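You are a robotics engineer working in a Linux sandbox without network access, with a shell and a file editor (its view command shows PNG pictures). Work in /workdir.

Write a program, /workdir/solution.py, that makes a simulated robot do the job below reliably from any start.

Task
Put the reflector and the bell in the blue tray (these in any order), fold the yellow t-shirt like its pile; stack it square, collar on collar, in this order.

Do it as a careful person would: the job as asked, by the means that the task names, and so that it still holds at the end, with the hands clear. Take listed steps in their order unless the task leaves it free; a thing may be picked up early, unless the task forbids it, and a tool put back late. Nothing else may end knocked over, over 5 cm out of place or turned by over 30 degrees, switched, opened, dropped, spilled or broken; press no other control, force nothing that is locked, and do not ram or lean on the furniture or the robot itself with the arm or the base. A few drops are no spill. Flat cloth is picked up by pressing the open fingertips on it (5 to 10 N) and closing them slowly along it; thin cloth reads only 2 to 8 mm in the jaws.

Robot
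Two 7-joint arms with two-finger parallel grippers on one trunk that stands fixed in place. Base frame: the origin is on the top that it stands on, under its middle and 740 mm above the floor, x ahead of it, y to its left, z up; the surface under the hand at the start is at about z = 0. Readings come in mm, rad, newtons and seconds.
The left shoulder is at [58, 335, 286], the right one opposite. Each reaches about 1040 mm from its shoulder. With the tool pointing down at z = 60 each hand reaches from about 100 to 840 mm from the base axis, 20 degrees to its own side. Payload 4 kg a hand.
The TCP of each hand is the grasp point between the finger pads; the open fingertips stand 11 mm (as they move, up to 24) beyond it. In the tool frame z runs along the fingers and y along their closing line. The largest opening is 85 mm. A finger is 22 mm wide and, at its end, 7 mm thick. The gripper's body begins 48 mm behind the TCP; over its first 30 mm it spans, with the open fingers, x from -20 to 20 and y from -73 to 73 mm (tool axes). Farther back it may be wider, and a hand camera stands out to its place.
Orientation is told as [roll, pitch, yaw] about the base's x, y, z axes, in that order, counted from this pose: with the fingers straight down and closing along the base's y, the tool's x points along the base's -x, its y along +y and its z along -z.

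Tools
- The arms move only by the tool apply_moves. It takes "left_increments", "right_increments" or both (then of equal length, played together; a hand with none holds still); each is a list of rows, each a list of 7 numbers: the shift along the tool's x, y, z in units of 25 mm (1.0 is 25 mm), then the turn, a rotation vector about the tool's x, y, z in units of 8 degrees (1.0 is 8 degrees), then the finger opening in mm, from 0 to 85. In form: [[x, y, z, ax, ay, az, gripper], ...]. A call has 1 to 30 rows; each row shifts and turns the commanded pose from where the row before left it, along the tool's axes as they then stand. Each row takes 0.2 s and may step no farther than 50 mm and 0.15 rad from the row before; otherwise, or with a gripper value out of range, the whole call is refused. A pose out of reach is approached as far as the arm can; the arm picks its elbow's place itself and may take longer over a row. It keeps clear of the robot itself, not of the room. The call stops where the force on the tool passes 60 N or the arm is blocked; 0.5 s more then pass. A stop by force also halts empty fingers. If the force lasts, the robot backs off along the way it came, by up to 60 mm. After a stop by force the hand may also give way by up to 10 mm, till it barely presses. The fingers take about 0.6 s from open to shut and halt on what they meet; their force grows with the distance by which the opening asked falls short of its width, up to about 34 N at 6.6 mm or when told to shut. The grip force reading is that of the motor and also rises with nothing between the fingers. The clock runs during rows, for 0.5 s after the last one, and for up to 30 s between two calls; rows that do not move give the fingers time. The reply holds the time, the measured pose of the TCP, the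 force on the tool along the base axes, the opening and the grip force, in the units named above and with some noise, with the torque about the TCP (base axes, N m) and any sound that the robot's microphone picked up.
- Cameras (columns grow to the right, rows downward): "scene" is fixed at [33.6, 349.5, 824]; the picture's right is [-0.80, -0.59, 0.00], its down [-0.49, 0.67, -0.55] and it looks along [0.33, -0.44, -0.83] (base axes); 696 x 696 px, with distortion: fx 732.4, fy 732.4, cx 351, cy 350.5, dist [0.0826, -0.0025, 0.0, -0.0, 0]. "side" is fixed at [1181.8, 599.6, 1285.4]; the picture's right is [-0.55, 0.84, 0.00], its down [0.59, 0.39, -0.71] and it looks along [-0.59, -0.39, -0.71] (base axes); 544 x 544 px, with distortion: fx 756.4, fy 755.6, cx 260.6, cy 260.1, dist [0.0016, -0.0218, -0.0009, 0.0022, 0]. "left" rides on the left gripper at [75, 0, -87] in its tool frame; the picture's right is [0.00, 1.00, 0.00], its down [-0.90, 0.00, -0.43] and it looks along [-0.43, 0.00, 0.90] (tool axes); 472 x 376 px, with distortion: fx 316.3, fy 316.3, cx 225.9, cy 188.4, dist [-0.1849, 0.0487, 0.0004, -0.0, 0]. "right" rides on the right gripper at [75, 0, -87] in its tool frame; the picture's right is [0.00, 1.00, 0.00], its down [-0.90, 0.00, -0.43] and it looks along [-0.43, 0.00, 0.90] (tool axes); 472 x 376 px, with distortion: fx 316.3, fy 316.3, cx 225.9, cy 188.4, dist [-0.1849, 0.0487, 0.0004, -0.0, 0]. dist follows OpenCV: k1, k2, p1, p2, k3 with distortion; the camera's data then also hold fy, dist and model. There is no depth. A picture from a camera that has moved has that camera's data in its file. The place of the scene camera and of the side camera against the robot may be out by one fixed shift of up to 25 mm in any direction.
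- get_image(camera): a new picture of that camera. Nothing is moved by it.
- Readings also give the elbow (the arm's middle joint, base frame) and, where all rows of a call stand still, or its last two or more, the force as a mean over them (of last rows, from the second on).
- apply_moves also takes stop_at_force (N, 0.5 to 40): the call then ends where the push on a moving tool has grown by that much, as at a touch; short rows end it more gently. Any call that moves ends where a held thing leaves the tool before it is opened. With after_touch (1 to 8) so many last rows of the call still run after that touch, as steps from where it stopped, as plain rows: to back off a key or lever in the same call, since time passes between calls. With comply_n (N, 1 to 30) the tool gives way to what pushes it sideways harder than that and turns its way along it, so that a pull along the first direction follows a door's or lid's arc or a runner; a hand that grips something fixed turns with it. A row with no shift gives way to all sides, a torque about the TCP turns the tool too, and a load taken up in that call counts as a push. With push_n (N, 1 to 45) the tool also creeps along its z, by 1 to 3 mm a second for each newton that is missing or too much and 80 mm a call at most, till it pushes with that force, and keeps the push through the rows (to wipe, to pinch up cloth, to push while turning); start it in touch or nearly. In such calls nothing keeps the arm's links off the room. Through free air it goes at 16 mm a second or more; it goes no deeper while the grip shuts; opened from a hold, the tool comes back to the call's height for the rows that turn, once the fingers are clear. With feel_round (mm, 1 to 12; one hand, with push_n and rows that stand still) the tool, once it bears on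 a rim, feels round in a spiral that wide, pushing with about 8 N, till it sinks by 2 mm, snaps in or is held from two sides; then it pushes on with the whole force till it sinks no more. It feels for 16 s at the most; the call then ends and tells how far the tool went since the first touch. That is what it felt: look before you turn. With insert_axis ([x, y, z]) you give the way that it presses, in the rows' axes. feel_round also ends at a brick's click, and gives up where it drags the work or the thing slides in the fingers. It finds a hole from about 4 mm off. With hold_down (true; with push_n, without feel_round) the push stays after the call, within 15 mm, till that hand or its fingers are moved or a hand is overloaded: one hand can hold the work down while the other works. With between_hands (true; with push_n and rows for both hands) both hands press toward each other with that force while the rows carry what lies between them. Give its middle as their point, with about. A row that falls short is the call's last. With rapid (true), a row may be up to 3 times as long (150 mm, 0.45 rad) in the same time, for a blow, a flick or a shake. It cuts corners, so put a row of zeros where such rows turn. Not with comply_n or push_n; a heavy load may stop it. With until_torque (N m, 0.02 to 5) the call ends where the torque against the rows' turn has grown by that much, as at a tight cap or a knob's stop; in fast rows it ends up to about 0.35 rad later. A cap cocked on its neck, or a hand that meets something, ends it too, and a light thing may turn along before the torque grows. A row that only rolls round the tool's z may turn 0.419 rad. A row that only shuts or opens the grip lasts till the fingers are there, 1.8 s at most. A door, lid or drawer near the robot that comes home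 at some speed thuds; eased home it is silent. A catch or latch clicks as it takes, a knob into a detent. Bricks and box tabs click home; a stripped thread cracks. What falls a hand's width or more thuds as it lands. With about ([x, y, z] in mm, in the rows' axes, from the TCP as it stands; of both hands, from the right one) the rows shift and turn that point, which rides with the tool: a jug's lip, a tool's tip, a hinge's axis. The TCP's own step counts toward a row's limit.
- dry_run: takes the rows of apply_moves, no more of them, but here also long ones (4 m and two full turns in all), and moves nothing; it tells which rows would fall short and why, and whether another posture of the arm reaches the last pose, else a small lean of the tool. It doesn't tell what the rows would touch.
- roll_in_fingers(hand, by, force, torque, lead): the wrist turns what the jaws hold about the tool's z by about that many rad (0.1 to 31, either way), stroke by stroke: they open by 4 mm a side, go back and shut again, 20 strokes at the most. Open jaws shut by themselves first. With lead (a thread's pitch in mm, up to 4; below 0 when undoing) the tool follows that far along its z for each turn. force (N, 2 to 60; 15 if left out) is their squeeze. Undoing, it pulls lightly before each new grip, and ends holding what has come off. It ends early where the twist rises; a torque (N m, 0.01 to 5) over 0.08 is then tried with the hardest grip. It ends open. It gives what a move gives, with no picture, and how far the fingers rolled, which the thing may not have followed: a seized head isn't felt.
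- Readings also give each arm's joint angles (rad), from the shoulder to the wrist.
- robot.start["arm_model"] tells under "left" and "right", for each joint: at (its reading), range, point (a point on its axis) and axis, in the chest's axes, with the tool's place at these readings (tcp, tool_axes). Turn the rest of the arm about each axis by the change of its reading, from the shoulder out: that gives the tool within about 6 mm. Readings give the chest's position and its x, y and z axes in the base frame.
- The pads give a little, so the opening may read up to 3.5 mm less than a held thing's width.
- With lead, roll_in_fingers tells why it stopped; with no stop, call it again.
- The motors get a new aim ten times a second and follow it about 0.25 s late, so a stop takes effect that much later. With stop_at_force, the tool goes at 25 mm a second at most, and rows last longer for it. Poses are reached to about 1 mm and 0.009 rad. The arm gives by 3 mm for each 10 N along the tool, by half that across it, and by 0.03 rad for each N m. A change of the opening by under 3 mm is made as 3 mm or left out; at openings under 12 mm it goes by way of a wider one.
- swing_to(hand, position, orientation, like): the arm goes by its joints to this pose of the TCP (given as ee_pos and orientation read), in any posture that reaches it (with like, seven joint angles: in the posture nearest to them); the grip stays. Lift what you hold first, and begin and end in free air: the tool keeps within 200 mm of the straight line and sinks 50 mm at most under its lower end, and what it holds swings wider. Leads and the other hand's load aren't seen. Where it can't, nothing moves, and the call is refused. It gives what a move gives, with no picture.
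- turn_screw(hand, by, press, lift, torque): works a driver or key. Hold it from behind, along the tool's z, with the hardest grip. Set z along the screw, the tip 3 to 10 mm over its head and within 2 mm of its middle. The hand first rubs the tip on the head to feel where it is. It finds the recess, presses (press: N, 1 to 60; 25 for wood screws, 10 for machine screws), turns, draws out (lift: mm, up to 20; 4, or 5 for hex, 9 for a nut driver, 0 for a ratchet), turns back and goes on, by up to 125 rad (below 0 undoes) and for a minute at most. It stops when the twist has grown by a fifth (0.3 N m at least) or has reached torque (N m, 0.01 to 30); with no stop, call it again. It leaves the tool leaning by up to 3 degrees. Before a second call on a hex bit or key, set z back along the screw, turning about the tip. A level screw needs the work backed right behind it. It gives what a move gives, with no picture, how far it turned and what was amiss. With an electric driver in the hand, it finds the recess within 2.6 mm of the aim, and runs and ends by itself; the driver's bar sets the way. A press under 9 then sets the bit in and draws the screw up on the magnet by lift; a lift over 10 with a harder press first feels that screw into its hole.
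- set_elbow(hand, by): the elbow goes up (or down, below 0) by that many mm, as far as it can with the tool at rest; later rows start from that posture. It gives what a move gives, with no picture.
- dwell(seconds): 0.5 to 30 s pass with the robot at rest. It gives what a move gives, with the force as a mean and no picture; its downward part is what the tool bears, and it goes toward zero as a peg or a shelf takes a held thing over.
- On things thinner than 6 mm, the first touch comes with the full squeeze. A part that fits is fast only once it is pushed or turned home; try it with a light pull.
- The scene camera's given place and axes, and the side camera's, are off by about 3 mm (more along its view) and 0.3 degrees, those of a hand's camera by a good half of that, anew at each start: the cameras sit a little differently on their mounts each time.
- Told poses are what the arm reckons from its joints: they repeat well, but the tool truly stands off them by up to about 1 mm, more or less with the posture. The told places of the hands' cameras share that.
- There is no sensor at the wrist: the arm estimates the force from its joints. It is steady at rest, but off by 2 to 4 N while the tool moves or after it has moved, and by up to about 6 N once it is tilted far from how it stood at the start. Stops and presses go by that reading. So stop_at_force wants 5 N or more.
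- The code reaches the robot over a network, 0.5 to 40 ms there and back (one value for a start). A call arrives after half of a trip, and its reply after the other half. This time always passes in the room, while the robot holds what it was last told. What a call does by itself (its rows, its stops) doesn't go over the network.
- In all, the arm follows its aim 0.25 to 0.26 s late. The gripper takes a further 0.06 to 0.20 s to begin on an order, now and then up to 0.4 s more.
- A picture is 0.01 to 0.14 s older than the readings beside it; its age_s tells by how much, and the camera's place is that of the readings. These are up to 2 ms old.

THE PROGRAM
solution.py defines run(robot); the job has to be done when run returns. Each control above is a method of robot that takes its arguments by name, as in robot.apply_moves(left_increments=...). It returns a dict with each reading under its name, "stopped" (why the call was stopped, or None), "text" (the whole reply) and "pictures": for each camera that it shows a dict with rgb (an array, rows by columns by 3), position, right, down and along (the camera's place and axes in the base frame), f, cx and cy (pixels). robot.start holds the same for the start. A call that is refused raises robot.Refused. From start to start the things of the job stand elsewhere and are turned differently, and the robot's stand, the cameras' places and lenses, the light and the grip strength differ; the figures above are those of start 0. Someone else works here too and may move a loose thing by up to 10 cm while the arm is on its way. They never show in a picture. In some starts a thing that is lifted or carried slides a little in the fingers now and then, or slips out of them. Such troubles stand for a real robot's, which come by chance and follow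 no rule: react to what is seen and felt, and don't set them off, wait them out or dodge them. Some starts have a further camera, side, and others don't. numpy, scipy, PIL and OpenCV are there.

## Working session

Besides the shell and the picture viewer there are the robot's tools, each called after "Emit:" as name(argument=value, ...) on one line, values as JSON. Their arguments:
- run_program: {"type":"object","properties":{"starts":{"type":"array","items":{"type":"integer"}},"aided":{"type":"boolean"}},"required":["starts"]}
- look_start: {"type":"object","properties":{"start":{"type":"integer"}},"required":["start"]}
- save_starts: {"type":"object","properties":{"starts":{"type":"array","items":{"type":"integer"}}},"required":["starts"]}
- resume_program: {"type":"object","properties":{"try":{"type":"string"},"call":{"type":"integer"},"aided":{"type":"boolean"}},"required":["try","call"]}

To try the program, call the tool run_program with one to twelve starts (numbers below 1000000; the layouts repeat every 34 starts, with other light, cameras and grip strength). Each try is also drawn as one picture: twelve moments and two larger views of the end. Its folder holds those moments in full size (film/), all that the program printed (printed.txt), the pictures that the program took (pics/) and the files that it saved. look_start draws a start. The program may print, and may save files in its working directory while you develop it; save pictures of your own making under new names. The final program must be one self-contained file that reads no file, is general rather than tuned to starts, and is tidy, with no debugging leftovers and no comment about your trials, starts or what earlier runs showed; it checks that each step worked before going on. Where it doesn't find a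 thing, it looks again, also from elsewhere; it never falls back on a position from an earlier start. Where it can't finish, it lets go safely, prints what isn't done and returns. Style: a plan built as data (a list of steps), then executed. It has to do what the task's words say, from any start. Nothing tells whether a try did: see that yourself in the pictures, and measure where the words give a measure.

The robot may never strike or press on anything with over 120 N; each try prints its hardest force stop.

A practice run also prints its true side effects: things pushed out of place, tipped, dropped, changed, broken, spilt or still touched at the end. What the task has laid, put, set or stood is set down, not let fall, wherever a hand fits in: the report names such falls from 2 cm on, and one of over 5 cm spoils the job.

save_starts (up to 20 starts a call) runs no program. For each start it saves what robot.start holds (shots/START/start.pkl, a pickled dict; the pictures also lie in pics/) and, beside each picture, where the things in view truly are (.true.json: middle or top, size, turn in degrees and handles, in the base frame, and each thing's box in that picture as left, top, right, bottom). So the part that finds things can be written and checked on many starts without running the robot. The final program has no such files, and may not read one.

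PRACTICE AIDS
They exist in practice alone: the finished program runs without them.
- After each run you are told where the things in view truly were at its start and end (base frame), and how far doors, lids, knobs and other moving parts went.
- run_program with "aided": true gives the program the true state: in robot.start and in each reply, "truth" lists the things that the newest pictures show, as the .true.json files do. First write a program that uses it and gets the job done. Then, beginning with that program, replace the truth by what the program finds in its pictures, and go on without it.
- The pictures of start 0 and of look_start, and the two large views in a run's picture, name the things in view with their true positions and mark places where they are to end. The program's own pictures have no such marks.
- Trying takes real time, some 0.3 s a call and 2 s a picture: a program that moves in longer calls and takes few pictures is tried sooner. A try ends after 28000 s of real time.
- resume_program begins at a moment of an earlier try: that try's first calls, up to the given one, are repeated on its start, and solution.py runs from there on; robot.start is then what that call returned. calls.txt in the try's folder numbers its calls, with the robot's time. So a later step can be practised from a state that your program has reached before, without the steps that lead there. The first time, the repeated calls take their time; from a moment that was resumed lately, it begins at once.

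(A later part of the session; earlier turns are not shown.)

```bash
cd /workdir; ls; wc -l src/*.py dev/*.py; ls runs | tail -20; cat dev/build.sh
```

```text
dev
pics
runs
shots
solution.py
src
src_v12
src_v13
start0
view
    89 src/a_head.py
   208 src/b_arm.py
   182 src/c_move.py
   137 src/d_look.py
   156 src/e_find.py
   199 src/f_scene.py
   119 src/g_cloth.py
   180 src/h_fold.py
   225 src/i_steps.py
    40 dev/base0.py
    55 dev/base1.py
     4 dev/body.py
    15 dev/e1.py
    23 dev/e2.py
    43 dev/e3.py
    28 dev/e4.py
    21 dev/final.py
    14 dev/geo.py
    42 dev/hooks.py
    28 dev/lib.py
    29 dev/maps.py
    16 dev/marks.py
    37 dev/mock.py
     7 dev/mock5.py
    15 dev/mont.py
    11 dev/num.py
    17 dev/overview.py
    21 dev/rect.py
    16 dev/replay.py
    13 dev/stages.py
    10 dev/t.py
    14 dev/t1.py
    27 dev/t2.py
    11 dev/t3.py
     9 dev/t58.py
    20 dev/t_close.py
    15 dev/t_find.py
    17 dev/t_model.py
     9 dev/t_mosaic.py
    14 dev/util.py
     8 dev/vv.py
    18 dev/widths.py
   144 dev/x1.py
    10 dev/x2.py
    10 dev/x3.py
    18 dev/x4.py
    39 dev/x5.py
    20 dev/x6.py
    12 dev/zoom.py
  2415 total
013_start176
013_start183
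013_start190
014_start172
015_start12
015_start3
015_start6
016_start172
017_start204
017_start212
017_start215
017_start217
017_start226
017_start230
017_start239
017_start240
017_start244
017_start257
017_start258
017_start270
#!/bin/bash
# usage: build.sh extra.py [src files glob]
cd /workdir; out=solution.py; : > $out
for f in ${SRC:-src/*.py} "$@"; do cat $f >> $out; printf '\n\n' >> $out; done
python3 - <<'P'
s=open('/workdir/solution.py').read().rstrip()+'\n'; open('/workdir/solution.py','w').write(s); compile(s,'solution.py','exec'); print(len(s.splitlines()),'lines')
P
```

```bash
cd /workdir; cat src/a_head.py src/b_arm.py src/c_move.py
```

```text
"""Put the reflector and the bell in the tray, fold the t-shirt and stack it on its pile.

Lengths are in mm and angles in rad, in the robot's base frame. A hand's pose is the array
(x, y, z, yaw, lean_x, lean_y): the place of the shut fingertips, the turn about the vertical,
and the angle by which the fingers point away from straight down, as a vector on the table.
"""
import itertools
from dataclasses import dataclass, field

import cv2
import numpy as np
from scipy import ndimage
from scipy.optimize import least_squares
from scipy.spatial.transform import Rotation

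HANDS = ("left", "right")
SIDE = {"left": 1.0, "right": -1.0}
OTHER = {"left": "right", "right": "left"}


class Setback(Exception):
    """A step did not go as planned; the scene has to be looked at again."""


class Rumpled(Setback):
    """The shirt has lost its shape and has to be spread out again."""


def unit(v):
    v = np.asarray(v, float)
    return v / np.maximum(np.linalg.norm(v, axis=-1, keepdims=True), 1e-9)


def heading(angle):
    return np.stack([np.cos(angle), np.sin(angle)], -1)


def bearing(v):
    v = np.asarray(v, float)
    return np.arctan2(v[..., 1], v[..., 0])


def across(v):
    """A vector on the table, turned left by a right angle."""
    v = np.asarray(v, float)
    return np.stack([-v[..., 1], v[..., 0]], -1)


def turned(vectors, angle):
    return np.cos(angle)[..., None] * vectors + np.sin(angle)[..., None] * across(vectors)


def wrap(angle, period=2 * np.pi):
    return (angle + period / 2) % period - period / 2


def over(value):
    return np.maximum(value, 0.0)


def at_height(xy, z):
    return np.array([xy[0], xy[1], z], float)


@dataclass
class Box:
    """An upright box on the table: its length lies along the direction angle."""
    middle: np.ndarray
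    angle: float
    length: float
    width: float
    height: float = 0.0

    def local(self, xy):
        d = np.asarray(xy, float)[..., :2] - self.middle
        axis = heading(self.angle)
        return np.stack([d @ axis, d @ across(axis)], -1)

    def point(self, along, aside=0.0):
        axis = heading(self.angle)
        return self.middle + np.multiply.outer(along, axis) + np.multiply.outer(aside, across(axis))

    def corners(self):
        return self.point(np.array([1, 1, -1, -1]) * self.length / 2, np.array([1, -1, -1, 1]) * self.width / 2)

    def distance(self, xy):
        """Distance from the outline; negative inside."""
        d = np.abs(self.local(xy)) - [self.length / 2, self.width / 2]
        return np.linalg.norm(over(d), axis=-1) + np.minimum(d.max(-1), 0)


# ---------------------------------------------------------------- the arms' geometry

TOOL_DOWN = np.diag([-1.0, 1.0, -1.0])
UPPER_ARM, FOREARM, WRIST_TO_TCP, TCP_TO_TIP = 421.0, 314.0, 309.5, 24.0
SHOULDER = {hand: np.array([60.0, 330.0 * SIDE[hand], 286.0]) for hand in HANDS}
# Balls (x, y, z, radius) that cover a hand, in its tool frame; the first are the fingers.
HAND_BALLS = np.array([
    (0, 0, 0, 24), (0, 36, -45, 31), (0, -36, -45, 31), (0, 0, -95, 45), (-45, 0, -95, 32), (75, 0, -87, 27),
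    (55, 22, -175, 34), (55, -22, -175, 34), (0, 0, -160, 44), (0, 0, -235, 50), (0, 0, -310, 58)], float)
ARM_RADII = np.concatenate([HAND_BALLS[:, 3], [52, 52, 52, 65, 60, 58, 58, 58]])
COLUMN_BALLS = {hand: np.array([(*SHOULDER[hand][:2], z, r) for z, r in
                                ((30, 50), (90, 50), (150, 54), (215, 64), (286, 72))]) for hand in HANDS}
UPPER_ARM_BALLS = {hand: np.array([(*SHOULDER[hand][:2], z, 65) for z in (370, 450)]) for hand in HANDS}
MAST_BALLS = np.array([(0, 0, 25, 55), (0, 0, 75, 58)] + [(-15, 0, z, 40) for z in range(130, 900, 60)], float)
# A hand's tilts: the pitch about its closing line, and then the roll about the level line across that.
TILTS = np.radians(list(itertools.product(np.arange(-52.5, 53, 7.5), np.arange(-105, 106, 15))))
TOO_TIGHT = 30.0


@dataclass
class Limits:
    """The things that the hands keep clear of, and the poses (hand, pose) that an arm did not get to."""
    boxes: list = field(default_factory=list)
    missed: list = field(default_factory=list)


def tool_axes(pose):
    """The tool's axes, as the columns of a matrix, for any array of poses."""
    flat = np.reshape(pose, (-1, 6))
    zero = np.zeros(len(flat))
    lean = Rotation.from_rotvec(np.stack([flat[:, 5], -flat[:, 4], zero], -1)).as_matrix()
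    yaw = Rotation.from_rotvec(np.stack([zero, zero, flat[:, 3]], -1)).as_matrix()
    return (lean @ yaw @ TOOL_DOWN).reshape(np.shape(pose)[:-1] + (3, 3))


def tcp_of(pose):
    return pose[..., :3] - TCP_TO_TIP * tool_axes(pose)[..., 2]


def easy_yaw(hand, xy):
    """The yaw that leaves the last joint in the middle of its range."""
    return bearing(np.asarray(xy)[..., :2] - SHOULDER[hand][:2]) + SIDE[hand] * np.pi


def yaw_and_lean(axes, rough_yaw=0.0):
    lean = unit(axes[:2, 2]) * np.arccos(np.clip(-axes[2, 2], -1, 1))
    upright = Rotation.from_rotvec([-lean[1], lean[0], 0]).as_matrix() @ axes
    return np.array([rough_yaw + wrap(bearing(-upright[:2, 0]) - rough_yaw), *lean])


TILT_POSES = np.array([yaw_and_lean(Rotation.from_euler("yx", [-pitch, roll]).as_matrix() @ TOOL_DOWN)
                       for pitch, roll in TILTS])


def pose_from_reading(hand, reading):
    axes = Rotation.from_euler("xyz", reading[hand + "_orientation"]).as_matrix() @ TOOL_DOWN
    tip = np.array(reading[hand + "_ee_pos"]) + TCP_TO_TIP * axes[:, 2]
    rough_yaw = easy_yaw(hand, tip) - SIDE[hand] * reading[hand + "_joint angles"][6]
    return np.concatenate([tip, yaw_and_lean(axes, rough_yaw)])


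def posture(hand, pose):
    """The arm with its elbow up: joint angles, shoulder-to-wrist distance and covering balls."""
    axes = tool_axes(pose)
    tool_x, tool_z = axes[..., 0], axes[..., 2]
    tcp = pose[..., :3] - TCP_TO_TIP * tool_z
    wrist = tcp - WRIST_TO_TCP * tool_z
    reach = wrist - SHOULDER[hand]
    span = np.linalg.norm(reach, axis=-1)
    held = np.clip(span, 200, UPPER_ARM + FOREARM - 1)
    swing = bearing(reach)
    out = np.concatenate([heading(swing), np.zeros(swing.shape + (1,))], -1)
    aside = np.cross([0.0, 0.0, 1.0], out)
    lift = (np.arctan2(np.hypot(reach[..., 0], reach[..., 1]), reach[..., 2])
            - np.arccos((UPPER_ARM ** 2 + held ** 2 - FOREARM ** 2) / (2 * UPPER_ARM * held)))
    bend = np.arccos((held ** 2 - UPPER_ARM ** 2 - FOREARM ** 2) / (2 * UPPER_ARM * FOREARM))
    elbow = SHOULDER[hand] + UPPER_ARM * (np.sin(lift)[..., None] * out + np.cos(lift)[..., None] * [0, 0, 1.0])
    fore = unit(wrist - elbow)
    twist = np.arctan2((tool_z * aside).sum(-1), (tool_z * np.cross(aside, fore)).sum(-1))
    nod = np.arccos(np.clip((fore * tool_z).sum(-1), -1, 1))
    hinge = unit(np.cross(fore, tool_z))
    rough = pose[..., 3] - swing - SIDE[hand] * np.pi
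    exact = np.arctan2((tool_x * hinge).sum(-1), (tool_x * np.cross(tool_z, hinge)).sum(-1))
    roll = rough + wrap(exact - rough)
    joints = np.stack([-SIDE[hand] * swing, lift, 0 * lift, bend, twist, nod, -SIDE[hand] * roll], -1)
    links = ([wrist + k * (elbow - wrist) for k in (0.25, 0.5, 0.75, 1.0)]
             + [elbow + k * (SHOULDER[hand] - elbow) for k in (0.2, 0.4, 0.6, 0.8)])
    balls = np.concatenate([tcp[..., None, :] + np.swapaxes(axes @ HAND_BALLS[:, :3].T, -1, -2),
                            np.stack(links, -2)], -2)
    return joints, span, balls


def gap(balls, radii, others, other_radii):
    """The least distance between two sets of balls."""
    a, b = balls.astype(np.float32), others.astype(np.float32)
    squared = (a * a).sum(-1)[..., :, None] + (b * b).sum(-1)[..., None, :] - 2 * a @ np.swapaxes(b, -1, -2)
    return (np.sqrt(over(squared)) - (radii[:, None] + other_radii).astype(np.float32)).min((-1, -2))


def crowding(clearance, wanted):
    return (over(wanted - clearance) / wanted) ** 2 * 10 + over(-clearance) * 4


def strain(hand, pose, limits):
    """How near poses come to joint limits, singular postures and fixed things; also the arm's balls."""
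    joints, span, balls = posture(hand, pose)
    lift, twist, nod, roll = joints[..., 1], joints[..., 4], joints[..., 5], joints[..., 6]
    cost = 10 * ((over(275 - span) / 18) ** 2 + (over(span - 700) / 15) ** 2 + (over(0.2 - lift) / 0.1) ** 2
                 + (over(0.55 - nod) / 0.12) ** 2 + (over(nod - 1.75) / 0.12) ** 2
                 + (over(np.abs(twist) - 0.8 - over(span - 600) / 70) / 0.3) ** 2 + (over(np.abs(roll) - 2.3) / 0.25) ** 2)
    fixed = np.concatenate([MAST_BALLS, COLUMN_BALLS[OTHER[hand]], UPPER_ARM_BALLS[OTHER[hand]]])
    own, count = COLUMN_BALLS[hand], len(HAND_BALLS)
    cost += crowding(gap(balls, ARM_RADII, fixed[:, :3], fixed[:, 3]), 20)
    cost += crowding(gap(balls[..., :count, :], ARM_RADII[:count], own[:, :3], own[:, 3]), 20)
    body, radii = balls[..., 1:count, :], ARM_RADII[1:count]
    room = body[..., 2] - radii
    for missed in (missed for owner, missed in limits.missed if owner == hand):
        cost += 20 * over(1 - np.linalg.norm((pose - missed) / [200, 200, 250, 0.7, 0.4, 0.4], axis=-1))
    for box in limits.boxes:
        room = np.minimum(room, np.hypot(over(box.distance(body)), over(body[..., 2] - box.height)) - radii)
    return cost + crowding(room.min(-1), 10), balls


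@dataclass
class Track:
    """Where one hand's fingertips go, and what is asked of the hand's orientation on the way."""
    points: np.ndarray
    closing: float              # the wished direction of the closing line at the first point
    insist: float               # how much that direction matters
    steady: float               # how much it matters that the pitch stays as it is, so that nothing is twisted
    turns: np.ndarray = 0.0     # the hand's turn since the first point
    leans: np.ndarray = 0.0     # the wished lean
    rolls: np.ndarray = 0.8     # the greatest roll; at the first point there is none, so both fingertips bear alike


class Choices:
    """All orientations that a hand could take along a track, with their own cost."""

    def __init__(self, hand, track, limits):
        easy = easy_yaw(hand, track.points[0])
        yaws = easy + wrap(track.closing + np.pi / 2 - easy, np.pi / 12) + np.arange(-10, 11) * np.pi / 12
        first = track.insist * np.sin(yaws + np.pi / 2 - track.closing) ** 2 + 0.15 * (yaws - easy) ** 2
        self.first, yaws = first[first < TOO_TIGHT], yaws[first < TOO_TIGHT]
        self.steady, self.tilts, self.poses, self.costs, self.balls = track.steady, [], [], [], []
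        turns = np.broadcast_to(track.turns, len(track.points))
        leans = np.broadcast_to(track.leans, (len(track.points), 2))
        rolls = np.broadcast_to(track.rolls, len(track.points)) * (np.arange(len(track.points)) > 0)
        for point, turn, wished, roll in zip(track.points, turns, leans, rolls):
            allowed = np.abs(TILTS[:, 1]) <= roll
            yaw = (yaws + turn)[:, None]
            poses = np.zeros((len(yaws), allowed.sum(), 6))
            poses[..., :3], poses[..., 3] = point, yaw + TILT_POSES[allowed, 0]
            poses[..., 4:] = turned(TILT_POSES[allowed, 1:], yaw)
            cost, balls = strain(hand, poses, limits)
            weight = 9.0 if wished.any() or not roll else 2.0
            self.tilts.append(TILTS[allowed])
            self.poses.append(poses)
            self.costs.append(cost + weight * ((poses[..., 4:] - wished) ** 2).sum(-1))
            self.balls.append(balls)

    def best(self, other=None):
        """The cheapest smooth choice beside the other arm's balls: poses, balls, own cost, crowding."""
        total, links, meeting = self.first[:, None], [], []
        for k, tilts in enumerate(self.tilts):
            meeting.append(0 * self.costs[k] if other is None
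                           else crowding(gap(self.balls[k], ARM_RADII, other[k], ARM_RADII), 35))
            if k:
                change = tilts[:, None] - self.tilts[k - 1]
                options = total[:, None, :] + self.steady * np.abs(change[..., 0]) + 4.0 * change[..., 1] ** 2
                links.append(options.argmin(-1))
                total = options.min(-1)
            total = total + self.costs[k] + meeting[k]
        yaw, tilt = np.unravel_index(total.argmin(), total.shape)
        cost, chosen = total[yaw, tilt], [tilt]
        for link in reversed(links):
            chosen.insert(0, link[yaw, chosen[0]])
        met = sum(m[yaw, t] for m, t in zip(meeting, chosen))
        return (np.array([p[yaw, t] for p, t in zip(self.poses, chosen)]),
                [b[yaw, t] for b, t in zip(self.balls, chosen)], cost - met, met)


def orient(tracks, limits):
    """Poses for the hands along their tracks, and the cost per point."""
    choices = {hand: Choices(hand, track, limits) for hand, track in tracks.items()}
    count = len(next(iter(tracks.values())).points)
    if len(tracks) == 1:
        (hand, choice), = choices.items()
        poses, _, cost, _ = choice.best()
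        return {hand: poses}, cost / count
    results = []
    for hand in HANDS:
        picked = {hand: choices[hand].best()}
        for _ in range(3):
            hand = OTHER[hand]
            picked[hand] = choices[hand].best(picked[OTHER[hand]][1])
        results.append(({h: picked[h][0] for h in HANDS},
                        (sum(picked[h][2] for h in HANDS) + picked[hand][3]) / count))
    return min(results, key=lambda result: result[1])


def worst_strain(paths, limits):
    """The highest strain of both arms along paths of equal length, between their points too."""
    fine = {hand: np.concatenate([p[:1]] + [np.linspace(a, b, 4)[1:] for a, b in zip(p, p[1:])])
            for hand, p in paths.items()}
    cost, balls = zip(*(strain(hand, fine[hand], limits) for hand in HANDS))
    return float((np.maximum(*cost) + crowding(gap(balls[0], ARM_RADII, balls[1], ARM_RADII), 35)).max())
# ---------------------------------------------------------------- moving the arms

ROW_SHIFT, ROW_TURN, ROWS_PER_CALL = 46.0, 0.135, 30
OPEN, CLEAR_HEIGHT = 85.0, 150.0


def raised(pose, height):
    return pose + [0, 0, height, 0, 0, 0]


def in_free_air(pose):
    return raised(pose, over(CLEAR_HEIGHT - pose[2]))


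def to_polar(hand, pose):
    """A pose as seen from the shoulder: bearing, radius, height, yaw off the easy one, lean out and aside."""
    out = pose[:2] - SHOULDER[hand][:2]
    angle = bearing(out)
    return np.array([angle, np.linalg.norm(out), pose[2], pose[3] - easy_yaw(hand, pose), *turned(pose[4:], -angle)])


def from_polar(hand, polar):
    polar = np.asarray(polar, float)
    angle = polar[..., 0]
    return np.concatenate([SHOULDER[hand][:2] + polar[..., 1:2] * heading(angle), polar[..., 2:3],
                           (angle + SIDE[hand] * np.pi + polar[..., 3])[..., None],
                           turned(polar[..., 4:], angle)], -1)


def route(hand, start, goal, height):
    """Poses that lead up from start, round the shoulder and down to goal."""
    ends = [to_polar(hand, pose) for pose in (start, goal)]
    if np.linalg.norm(goal[:2] - start[:2]) > 30 or np.abs(goal[3:] - start[3:]).max() > 0.2:
        for end in ends:
            end[2] = max(end[2], height)
    return np.concatenate([[start], from_polar(hand, np.linspace(*ends, 4)), [goal]])


class Arms:
    """Both arms: the poses they were sent to, and the moves from there."""

    def __init__(self, robot):
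        self.robot = robot
        self.limits = Limits()
        self.grip = {hand: OPEN for hand in HANDS}
        self.rows = {hand: [] for hand in HANDS}
        self.busy = set()
        self.reading = robot.start
        self.pose = self.measured()

    def measured(self):
        return {hand: pose_from_reading(hand, self.reading) for hand in HANDS}

    def width(self, hand):
        return self.reading[hand + "_gripper_width"]

    def call(self, control, **arguments):
        try:
            self.reading = getattr(self.robot, control)(**arguments)
        except self.robot.Refused as refusal:
            self.pose = self.measured()
            raise Setback(f"{control} was refused: {refusal}")

    def add(self, poses=None, grips=None, step=ROW_SHIFT, rows=1):
        """Append rows that lead straight to the poses; the openings hold from the first of them."""
        poses, grips = poses or {}, grips or {}
        for hand, pose in poses.items():
            shift = np.linalg.norm(tcp_of(pose) - tcp_of(self.pose[hand]))
            turn = np.linalg.norm(pose[3:] - self.pose[hand][3:])
            rows = max(rows, int(np.ceil(shift / step)), int(np.ceil(turn / ROW_TURN)))
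        if not rows:
            return
        self.grip.update(grips)
        self.busy.update(poses, grips)
        for hand in HANDS:
            way = np.linspace(self.pose[hand], poses.get(hand, self.pose[hand]), rows + 1)
            axes = tool_axes(way)
            back = np.swapaxes(axes[:-1], 1, 2)
            shifts = (back @ np.diff(tcp_of(way), axis=0)[..., None])[..., 0] / 25
            turns = np.degrees(Rotation.from_matrix(back @ axes[1:]).as_rotvec()) / 8
            self.rows[hand] += np.column_stack([shifts, turns, np.full(rows, self.grip[hand])]).tolist()
            self.pose[hand] = way[-1]

    def play(self, exact=True, **options):
        """Run the rows collected so far; tells whether the hands arrived, as they have to if exact is set."""
        rows, busy = self.rows, self.busy or set(HANDS)
        self.rows, self.busy = {hand: [] for hand in HANDS}, set()
        stopped = None
        for first in range(0, len(rows["left"]), ROWS_PER_CALL):
            part = {hand: rows[hand][first:first + ROWS_PER_CALL] for hand in busy}
            self.call("apply_moves", **{hand + "_increments": part[hand] for hand in busy}, **options)
            stopped = self.reading["stopped"]
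            if stopped or "out of reach" in self.reading["text"]:
                break
        measured = self.measured()
        arrived = not stopped and all(np.linalg.norm(tcp_of(measured[hand]) - tcp_of(self.pose[hand])) < 12
                                      for hand in busy)
        if options or not arrived:
            self.pose.update({hand: measured[hand] for hand in busy})
        if exact and not arrived:
            raise Setback(f"the move ended early: {stopped or 'out of reach'}")
        return arrived

    def follow(self, paths, step=ROW_SHIFT):
        for poses in zip(*paths.values()):
            moved = {hand: pose for hand, pose in zip(paths, poses) if np.abs(pose - self.pose[hand]).max() > 1e-6}
            self.add(moved, step=step, rows=0)

    def swing(self, hand, pose):
        """Go to a pose by the joints, in the posture with the elbow up; tells whether there was a way."""
        turn = Rotation.from_matrix(tool_axes(pose) @ TOOL_DOWN).as_euler("xyz")
        try:
            self.call("swing_to", hand=hand, position=tcp_of(pose).tolist(), orientation=turn.tolist(),
                      like=posture(hand, pose)[0].tolist())
        except Setback:
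            return False
        self.pose[hand] = self.measured()[hand]
        return True

    def aside(self, hand, others, sight=None):
        """A resting pose that is clear of the other hand's poses and of the balls in sight."""
        polar = np.array([(SIDE[hand] * angle, radius, z, 0, 0, 0) for angle in np.radians(np.arange(-20, 91, 15))
                          for radius in (350, 480) for z in (240, 380)])
        poses = np.concatenate([[self.pose[hand]], from_polar(hand, polar)])
        cost, balls = strain(hand, poses, self.limits)
        other = posture(OTHER[hand], np.reshape(others, (-1, 6)))[2]
        cost += crowding(gap(balls[:, None], ARM_RADII, other[None], ARM_RADII).min(1), 90)
        if sight is not None:
            cost += crowding(gap(balls, ARM_RADII, sight, np.full(len(sight), 25.0)), 20)
        cost += np.linalg.norm(poses[:, :3] - self.pose[hand][:3], axis=1) / 300 + over(CLEAR_HEIGHT - poses[:, 2])
        return poses[cost.argmin()]

    def free_way(self, goals):
        """The easiest paths through free air to the goals; None if there are none."""
        orders = [[goals]]
        for first in HANDS:
            second = OTHER[first]
            out_of_the_way = self.aside(second, route(first, self.pose[first], goals[first], CLEAR_HEIGHT))
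            orders.append([{first: goals[first]}, {second: goals[second]}])
            orders.append([{second: out_of_the_way}, {first: goals[first]}, {second: goals[second]}])
        options = []
        for order, height in itertools.product(orders, (CLEAR_HEIGHT, 300.0)):
            at, legs = dict(self.pose), []
            for leg in order:
                legs.append({hand: route(hand, at[hand], leg.get(hand, at[hand]), height) for hand in HANDS})
                at.update(leg)
            paths = {hand: np.concatenate([leg[hand] for leg in legs]) for hand in HANDS}
            options.append((worst_strain(paths, self.limits) + 2 * len(order) + height / 150, paths))
        cost, paths = min(options, key=lambda option: option[0])
        now = worst_strain({hand: self.pose[hand][None] for hand in HANDS}, self.limits)
        return paths if cost < 4 * TOO_TIGHT + now else None

    def go_home(self):
        """Lift both hands and bring each arm before its shoulder, with its elbow up."""
        self.pose = self.measured()
        self.add({hand: in_free_air(self.pose[hand]) for hand in HANDS})
        self.play(exact=False)
        homes = {hand: from_polar(hand, [0, 400, 330, 0, 0, 0]) for hand in HANDS}
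        left_over = [hand for hand in sorted(HANDS, key=lambda hand: -SIDE[hand] * self.pose[hand][1])
                     if not self.swing(hand, homes[hand])]
        if left_over:
            self.follow(self.free_way(homes) or {hand: route(hand, self.pose[hand], homes[hand], 300) for hand in HANDS})
            self.play(exact=False)
        for hand in left_over:
            self.swing(hand, homes[hand])

    def travel(self, goals, grips):
        """Go through free air to the goals, setting the openings on the way; if that fails, by way of home."""
        goals = {**self.pose, **goals}
        for second_try in (False, True):
            if second_try:
                self.go_home()
            paths = self.free_way(goals)
            if paths:
                self.follow({hand: path[:2] for hand, path in paths.items()})
                self.grip.update(grips)
                self.follow({hand: path[2:] for hand, path in paths.items()})
                self.add(grips=grips)
                if self.play(exact=False):
                    return
        self.limits.missed += [(hand, goals[hand]) for hand in grips]
        raise Setback("there is no free way for the arms")
```

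```bash
cd /workdir; cat src/d_look.py src/e_find.py
```

```text
# ---------------------------------------------------------------- looking

CAMERA_PLACE = np.array([75.0, 0.0, -87.0])
CAMERA_AXES = np.array([[0.0, 1.0, 0.0], [-0.90, 0.0, -0.43], [-0.43, 0.0, 0.90]]).T


class Sheet:
    """A map of square cells on the table; rows grow with x and columns with y."""

    def __init__(self, low, high, cell):
        self.low, self.cell = np.asarray(low, float), cell
        self.shape = tuple(np.ceil((np.asarray(high) - self.low) / cell).astype(int))
        self.xy = self.place(np.stack(np.indices(self.shape), -1))

    @classmethod
    def around(cls, middle, reach, cell):
        return cls(np.asarray(middle) - reach, np.asarray(middle) + reach, cell)

    def place(self, cells):
        return self.low + self.cell * np.asarray(cells)

    def read(self, image, xy, outside=0.0):
        cells = np.moveaxis((np.asarray(xy)[..., :2] - self.low) / self.cell, -1, 0)
        flat = ndimage.map_coordinates(image, cells.reshape(2, -1), output=np.float32, order=1, cval=outside)
        return flat.reshape(cells.shape[1:])


def behind_fingers(x, y):
    """Which places of a hand camera's picture (in focal lengths from its middle) the open fingers hide."""
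    return (y > 0.115) & (np.abs(x) > 0.305 + 0.35 * over(y - 0.27))


class View:
    """One picture of a hand's camera, with the parts that show the robot itself masked."""

    def __init__(self, picture, balls):
        self.rgb = np.asarray(picture["rgb"])
        self.position = np.asarray(picture["position"], float)
        self.axes = np.array([picture[key] for key in ("right", "down", "along")], float).T
        self.focal = np.array([picture["f"], picture.get("fy", picture["f"])])
        self.middle = np.array([picture["cx"], picture["cy"]])
        self.dist = picture.get("dist", [0.0] * 5)
        rows, columns = np.indices(self.rgb.shape[:2])
        hidden = behind_fingers((columns - self.middle[0]) / self.focal[0], (rows - self.middle[1]) / self.focal[1])
        hidden = hidden.astype(np.uint8)
        for *centre, radius in balls:
            sight = centre - self.position
            first = unit(np.cross(sight, self.axes[:, 0]))
            ring = heading(np.linspace(0, 2 * np.pi, 16)) @ np.array([first, unit(np.cross(sight, first))])
            outline = self.pixels(centre + 1.1 * radius * ring)
            outline = outline[outline[:, 0] > -999]
            if len(outline) > 2:
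                cv2.fillConvexPoly(hidden, cv2.convexHull(outline.astype(np.int32)), 1)
        self.free = 1 - hidden
        self.free[[0, -1]] = self.free[:, [0, -1]] = 0

    def pixels(self, points):
        local = (points - self.position) @ self.axes
        x, y = (local[..., k] / np.maximum(local[..., 2], 1.0) for k in (0, 1))
        k1, k2, p1, p2, k3 = self.dist
        r = np.minimum(x * x + y * y, 3.0)
        gain = 1 + r * (k1 + r * (k2 + r * k3))
        bent = np.stack([x * gain + 2 * p1 * x * y + p2 * (r + 2 * x * x),
                         y * gain + 2 * p2 * x * y + p1 * (r + 2 * y * y)], -1)
        return np.where((r < 3.0)[..., None], bent * self.focal + self.middle, -1000.0)

    def top(self, sheet, z):
        """The picture laid onto the level plane at height z, and where it shows that plane."""
        where = self.pixels(np.dstack([sheet.xy, np.full(sheet.shape, z)])).astype(np.float32)
        return (cv2.remap(self.rgb, where, None, cv2.INTER_CUBIC),
                cv2.remap(self.free, where, None, cv2.INTER_NEAREST) > 0)


class Mosaic:
    """Several pictures as one: each place is taken from the one that sees it most steeply."""

    def __init__(self, views):
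        self.views = views

    def top(self, sheet, z):
        image, best = np.zeros(sheet.shape + (3,), np.uint8), np.zeros(sheet.shape)
        for view in self.views:
            rgb, seen = view.top(sheet, z)
            steepness = seen / (1 + np.linalg.norm(sheet.xy - view.position[:2], axis=-1))
            image[steepness > best] = rgb[steepness > best]
            best = np.maximum(best, steepness)
        return image, best > 0


def viewpoint(arms, points, hands=HANDS, nearest=230.0, avoid=()):
    """The hand and the pose from which the points are all seen, as near and as steeply as may be."""
    aim = points.mean(0)
    offsets = np.arange(-270, 271, 54)
    grid = np.array(list(itertools.product(offsets, offsets, (150, 210, 280, 350, 420, 490),
                                           np.radians(np.arange(-90, 91, 30)), np.radians([-12, 0, 12, 25, 38]))))
    best = []
    for hand in hands:
        tips = np.column_stack([aim[:2] + grid[:, :2], grid[:, 2]])
        yaws = easy_yaw(hand, tips) + grid[:, 3]
        poses = np.column_stack([tips, yaws, -grid[:, 4:] * heading(yaws)])
        axes = tool_axes(poses)
        cameras = tips + axes @ (CAMERA_PLACE - [0, 0, TCP_TO_TIP])
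        local = (points[None] - cameras[:, None]) @ axes @ CAMERA_AXES
        x, y = (local[..., k] / np.maximum(local[..., 2], 1.0) for k in (0, 1))
        hidden = (np.abs(x) > 0.72) | (np.abs(y) > 0.58) | behind_fingers(x, y)
        sight = aim - cameras
        distance = np.linalg.norm(sight, axis=1)
        cost = (40 * hidden.mean(1) + np.abs(distance - nearest) / 80 + 10 * (1 - (sight[:, 2] / distance) ** 2)
                + np.abs(poses[:, 3] - arms.pose[hand][3]) * 0.25
                + np.linalg.norm(tips - arms.pose[hand][:3], axis=1) / 700)
        for view in avoid:
            cost += over(120 - np.linalg.norm(cameras - view.position, axis=1)) / 20
        reachable = np.linalg.norm(tips - (WRIST_TO_TCP + TCP_TO_TIP) * axes[..., 2] - SHOULDER[hand], axis=1) < 700
        few = np.argsort(cost + 100 * ~reachable)[:600]
        cost = cost[few] + strain(hand, poses[few], arms.limits)[0]
        best.append((cost.min(), hand, poses[few[cost.argmin()]], cameras[few[cost.argmin()]]))
    return min(best, key=lambda choice: choice[0])[1:]


def snap(arms, hand):
    fixed = np.concatenate([MAST_BALLS, *COLUMN_BALLS.values()])
    other = np.column_stack([posture(OTHER[hand], arms.pose[OTHER[hand]])[2], ARM_RADII])
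    return View(arms.robot.get_image(camera=hand)["pictures"][hand], np.concatenate([fixed, other]))


def look_at(arms, points, **wishes):
    """Take a picture that shows the points, with the other arm out of the way."""
    hand, pose, camera = viewpoint(arms, points, **wishes)
    sight = np.linspace(points, np.tile(camera, (len(points), 1)), 8).reshape(-1, 3)
    arms.travel({hand: pose, OTHER[hand]: arms.aside(OTHER[hand], pose, sight)}, {hand: OPEN})
    return snap(arms, hand)


def disc(middle, radius, z=0.0):
    """Points that stand for a round patch."""
    ring = np.asarray(middle)[:2] + radius * heading(np.arange(12) * np.pi / 6)
    return np.column_stack([ring, np.full(12, z)])
# ---------------------------------------------------------------- finding things

TRAY_SIZE, PILE_SIZE = (170.0, 130.0, 35.0), (229.0, 189.0, 42.0)
REFLECTOR_SIZE, BELL_SIZE = (60.0, 36.0, 24.0), (56.0, 43.0, 35.0)
# Half the outline of a folded shirt, as (toward the collar, aside) from its middle.
FOLDED_HALF = [(-112, 0), (-112, 76), (-103, 84), (0, 88), (83, 90), (96, 64), (108, 50), (100, 25), (98, 0)]


class Colours:
    """Which cells of a picture have which colour, told by ratios so that the brightness does not matter."""

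    def __init__(self, rgb, seen):
        red, green, blue = np.moveaxis(np.log(cv2.GaussianBlur(rgb.astype(np.float32), (0, 0), 0.8) + 6), -1, 0)
        self.seen, self.light, self.warmth = seen, (red + green) / 2, red - blue
        yellowness = 2 * green - red - blue
        brown = seen & (self.warmth > 0.35) & (self.warmth < 1.1) & (np.abs(yellowness) < 0.25)
        self.table_warmth, plain = np.median([self.warmth[brown], yellowness[brown]], 1) if brown.any() else (0.65, 0)
        self.table = brown & (self.warmth > self.table_warmth - 0.25)
        self.yellow = seen & (yellowness > plain + 0.27) & (self.warmth > 0.6)
        self.blue = seen & (green - blue < -0.14) & (self.warmth < -0.2)
        self.red = seen & (red - green > 0.9)


def smoothed(mask, cells):
    return cv2.GaussianBlur(mask.astype(np.float32), (0, 0), cells) > 0.5


def blobs(mask, sheet, least):
    """The connected parts of a mask with at least that area, holes filled, the largest first."""
    labels, count = ndimage.label(mask)
    areas = np.bincount(labels.ravel(), minlength=count + 1)[1:] * sheet.cell ** 2
    return [ndimage.binary_fill_holes(labels == k + 1) for k in np.argsort(-areas) if areas[k] >= least]


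def enclosing_box(xy, height=0.0):
    middle, size, degrees = cv2.minAreaRect(np.asarray(xy, np.float32))
    angle = np.radians(degrees + (90 if size[1] > size[0] else 0))
    return Box(np.array(middle), angle, max(size), min(size), height)


def signed_distance(mask, sheet):
    """For each cell the distance from the mask's edge; negative inside."""
    inside, outside = (cv2.distanceTransform(m.astype(np.uint8), cv2.DIST_L2, 5) for m in (mask, ~mask))
    return (outside - inside + mask - 0.5) * sheet.cell


def mirrored(half):
    half = np.array(half, float)
    return np.concatenate([half, half[::-1] * [1, -1]])


def evenly(line, spacing):
    """Points at even distances along a line."""
    way = np.concatenate([[0], np.cumsum(np.linalg.norm(np.diff(line, axis=0), axis=1))])
    steps = np.linspace(0, way[-1], max(int(way[-1] / spacing), 2), endpoint=False)
    return np.stack([np.interp(steps, way, line[:, k]) for k in (0, 1)], -1)


def fit_outline(sheet, mask, outline, guess):
    """The place and angle (x, y, angle) at which an outline lies best on a mask's edge, and its misfits."""
    distance = signed_distance(mask, sheet)

    def misfit(place):
        return sheet.read(distance, place[:2] + turned(outline, place[2] / 100), 50.0)

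    start = np.array([guess[0], guess[1], guess[2] * 100])
    best = least_squares(lambda step: misfit(start + step - 1), np.ones(3), loss="cauchy", f_scale=5.0, diff_step=0.2)
    place = start + best.x - 1
    return place * [1, 1, 0.01], misfit(place)


def print_mask(colours, cloth, sheet):
    """The cells of a cloth that bear the grey print."""
    inner = signed_distance(cloth, sheet) < -12
    if not (inner & colours.seen).any():
        return inner
    return inner & colours.seen & (colours.warmth < 0.78 * np.median(colours.warmth[inner & colours.seen]))


def find_tray(view, sheet, allowed=True):
    colours = Colours(*view.top(sheet, TRAY_SIZE[2]))
    for blob in blobs(colours.blue & allowed, sheet, 6000):
        box = enclosing_box(sheet.xy[blob], TRAY_SIZE[2])
        if abs(box.length - TRAY_SIZE[0]) < 22 and abs(box.width - TRAY_SIZE[1]) < 22:
            return Box(box.middle, box.angle, *TRAY_SIZE)


def find_reflector(view, sheet, allowed=True):
    colours = Colours(*view.top(sheet, 20.0))
    for blob in blobs(colours.red & allowed, sheet, 450):
        box = enclosing_box(sheet.xy[blob], REFLECTOR_SIZE[2])
        if 45 < box.length < 80 and 14 < box.width < 55 and colours.seen[box.distance(sheet.xy) < 4].all():
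            return box


def find_bell(view, sheet, allowed=True):
    """The bell is a grey disc with a sharp edge all round; its angle is that of its dark lever."""
    colours = Colours(*view.top(sheet, 16.0))
    radius = BELL_SIZE[1] / 2
    steps = np.arange(-int(36 / sheet.cell), int(36 / sheet.cell) + 1) * sheet.cell
    inner = np.hypot(*np.meshgrid(steps, steps)) < radius - 2
    grey = cv2.filter2D(over(1 - np.abs(colours.warmth - 0.1) / 0.6), -1, inner / inner.sum())
    whole = cv2.blur(colours.seen.astype(np.float32), inner.shape, borderType=cv2.BORDER_CONSTANT) > 0.9
    places = sheet.xy[(grey > 0.5) & whole & allowed]
    if not len(places):
        return None
    angles = np.radians(np.arange(0, 360, 5))
    inside, outside = (places[:, None] + (radius + step) * heading(angles[::3]) for step in (-4, 4))
    edge = sum(np.abs(sheet.read(layer, inside) - sheet.read(layer, outside)) * weight
               for layer, weight in ((colours.warmth, 1.0), (colours.light, 0.4)))
    score = np.sort(edge, axis=1)[:, :16].mean(1)
    if score.max() < 0.2:
        return None
    middle = places[score > 0.95 * score.max()]
    middle = middle[np.linalg.norm(middle - places[score.argmax()], axis=1) < 10].mean(0)
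    spokes = middle + np.multiply.outer([radius + 4, radius + 7], heading(angles))
    shade = sheet.read(colours.light + over(colours.warmth) + colours.blue, spokes).mean(0)
    shade = ndimage.gaussian_filter1d(shade, 1.2, mode="wrap") - ndimage.median_filter(shade, 15, mode="wrap")
    return Box(middle, angles[shade.argmin()], *BELL_SIZE)


def find_pile(view, sheet, allowed=True):
    """The pile has the outline of a folded shirt and a print; its angle points to the collar."""
    colours = Colours(*view.top(sheet, PILE_SIZE[2] - 8))
    parts = blobs(colours.yellow & allowed, sheet, 20000)
    if not parts:
        return None
    cloth = np.any(parts, axis=0)
    printed, depth = print_mask(colours, cloth, sheet), -signed_distance(cloth, sheet)
    peaks, count = ndimage.label((depth > 60) & (depth > ndimage.maximum_filter(depth, int(90 / sheet.cell)) - 6))
    outline, fits = evenly(mirrored(FOLDED_HALF), 8), []
    for peak, angle in itertools.product(range(1, count + 1), np.radians(np.arange(0, 360, 45))):
        place, misfit = fit_outline(sheet, cloth, outline, [*sheet.xy[peaks == peak].mean(0), angle])
        box = Box(place[:2], place[2], *PILE_SIZE)
        along = box.local(sheet.xy[printed & (box.distance(sheet.xy) < -15)])[:, 0]
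        chest_print = ((along < 0).sum() - (along > 15).sum()) * sheet.cell ** 2
        fits.append((np.minimum(np.abs(misfit), 15).mean() - np.clip(chest_print / 400, -3, 3), box))
    misfit, box = min(fits, key=lambda fit: fit[0], default=(np.inf, None))
    return box if misfit < 4.5 else None


def table_map(views, sheet):
    """The table as a box, boxes for the foreign things on it, and the cells that have been seen."""
    table, foreign, seen = (np.zeros(sheet.shape) for _ in range(3))
    for view in views:
        colours = Colours(*view.top(sheet, 0.0))
        table += colours.table
        known = (colours.yellow | colours.blue | colours.red).astype(np.uint8)
        foreign += colours.seen & ~colours.table & ~cv2.dilate(known, np.ones((21, 21))).astype(bool)
        seen += colours.seen
    parts = blobs(smoothed(table > seen / 2, 2.0), sheet, 50000)
    if not parts:
        raise Setback("the table is not in sight")
    box = enclosing_box(sheet.xy[parts[0]])
    things = blobs(smoothed((foreign == seen) & (seen > 0), 2.0) & (box.distance(sheet.xy) < -15), sheet, 4000)
    return box, [enclosing_box(sheet.xy[thing], 110.0) for thing in things], seen > 0
```

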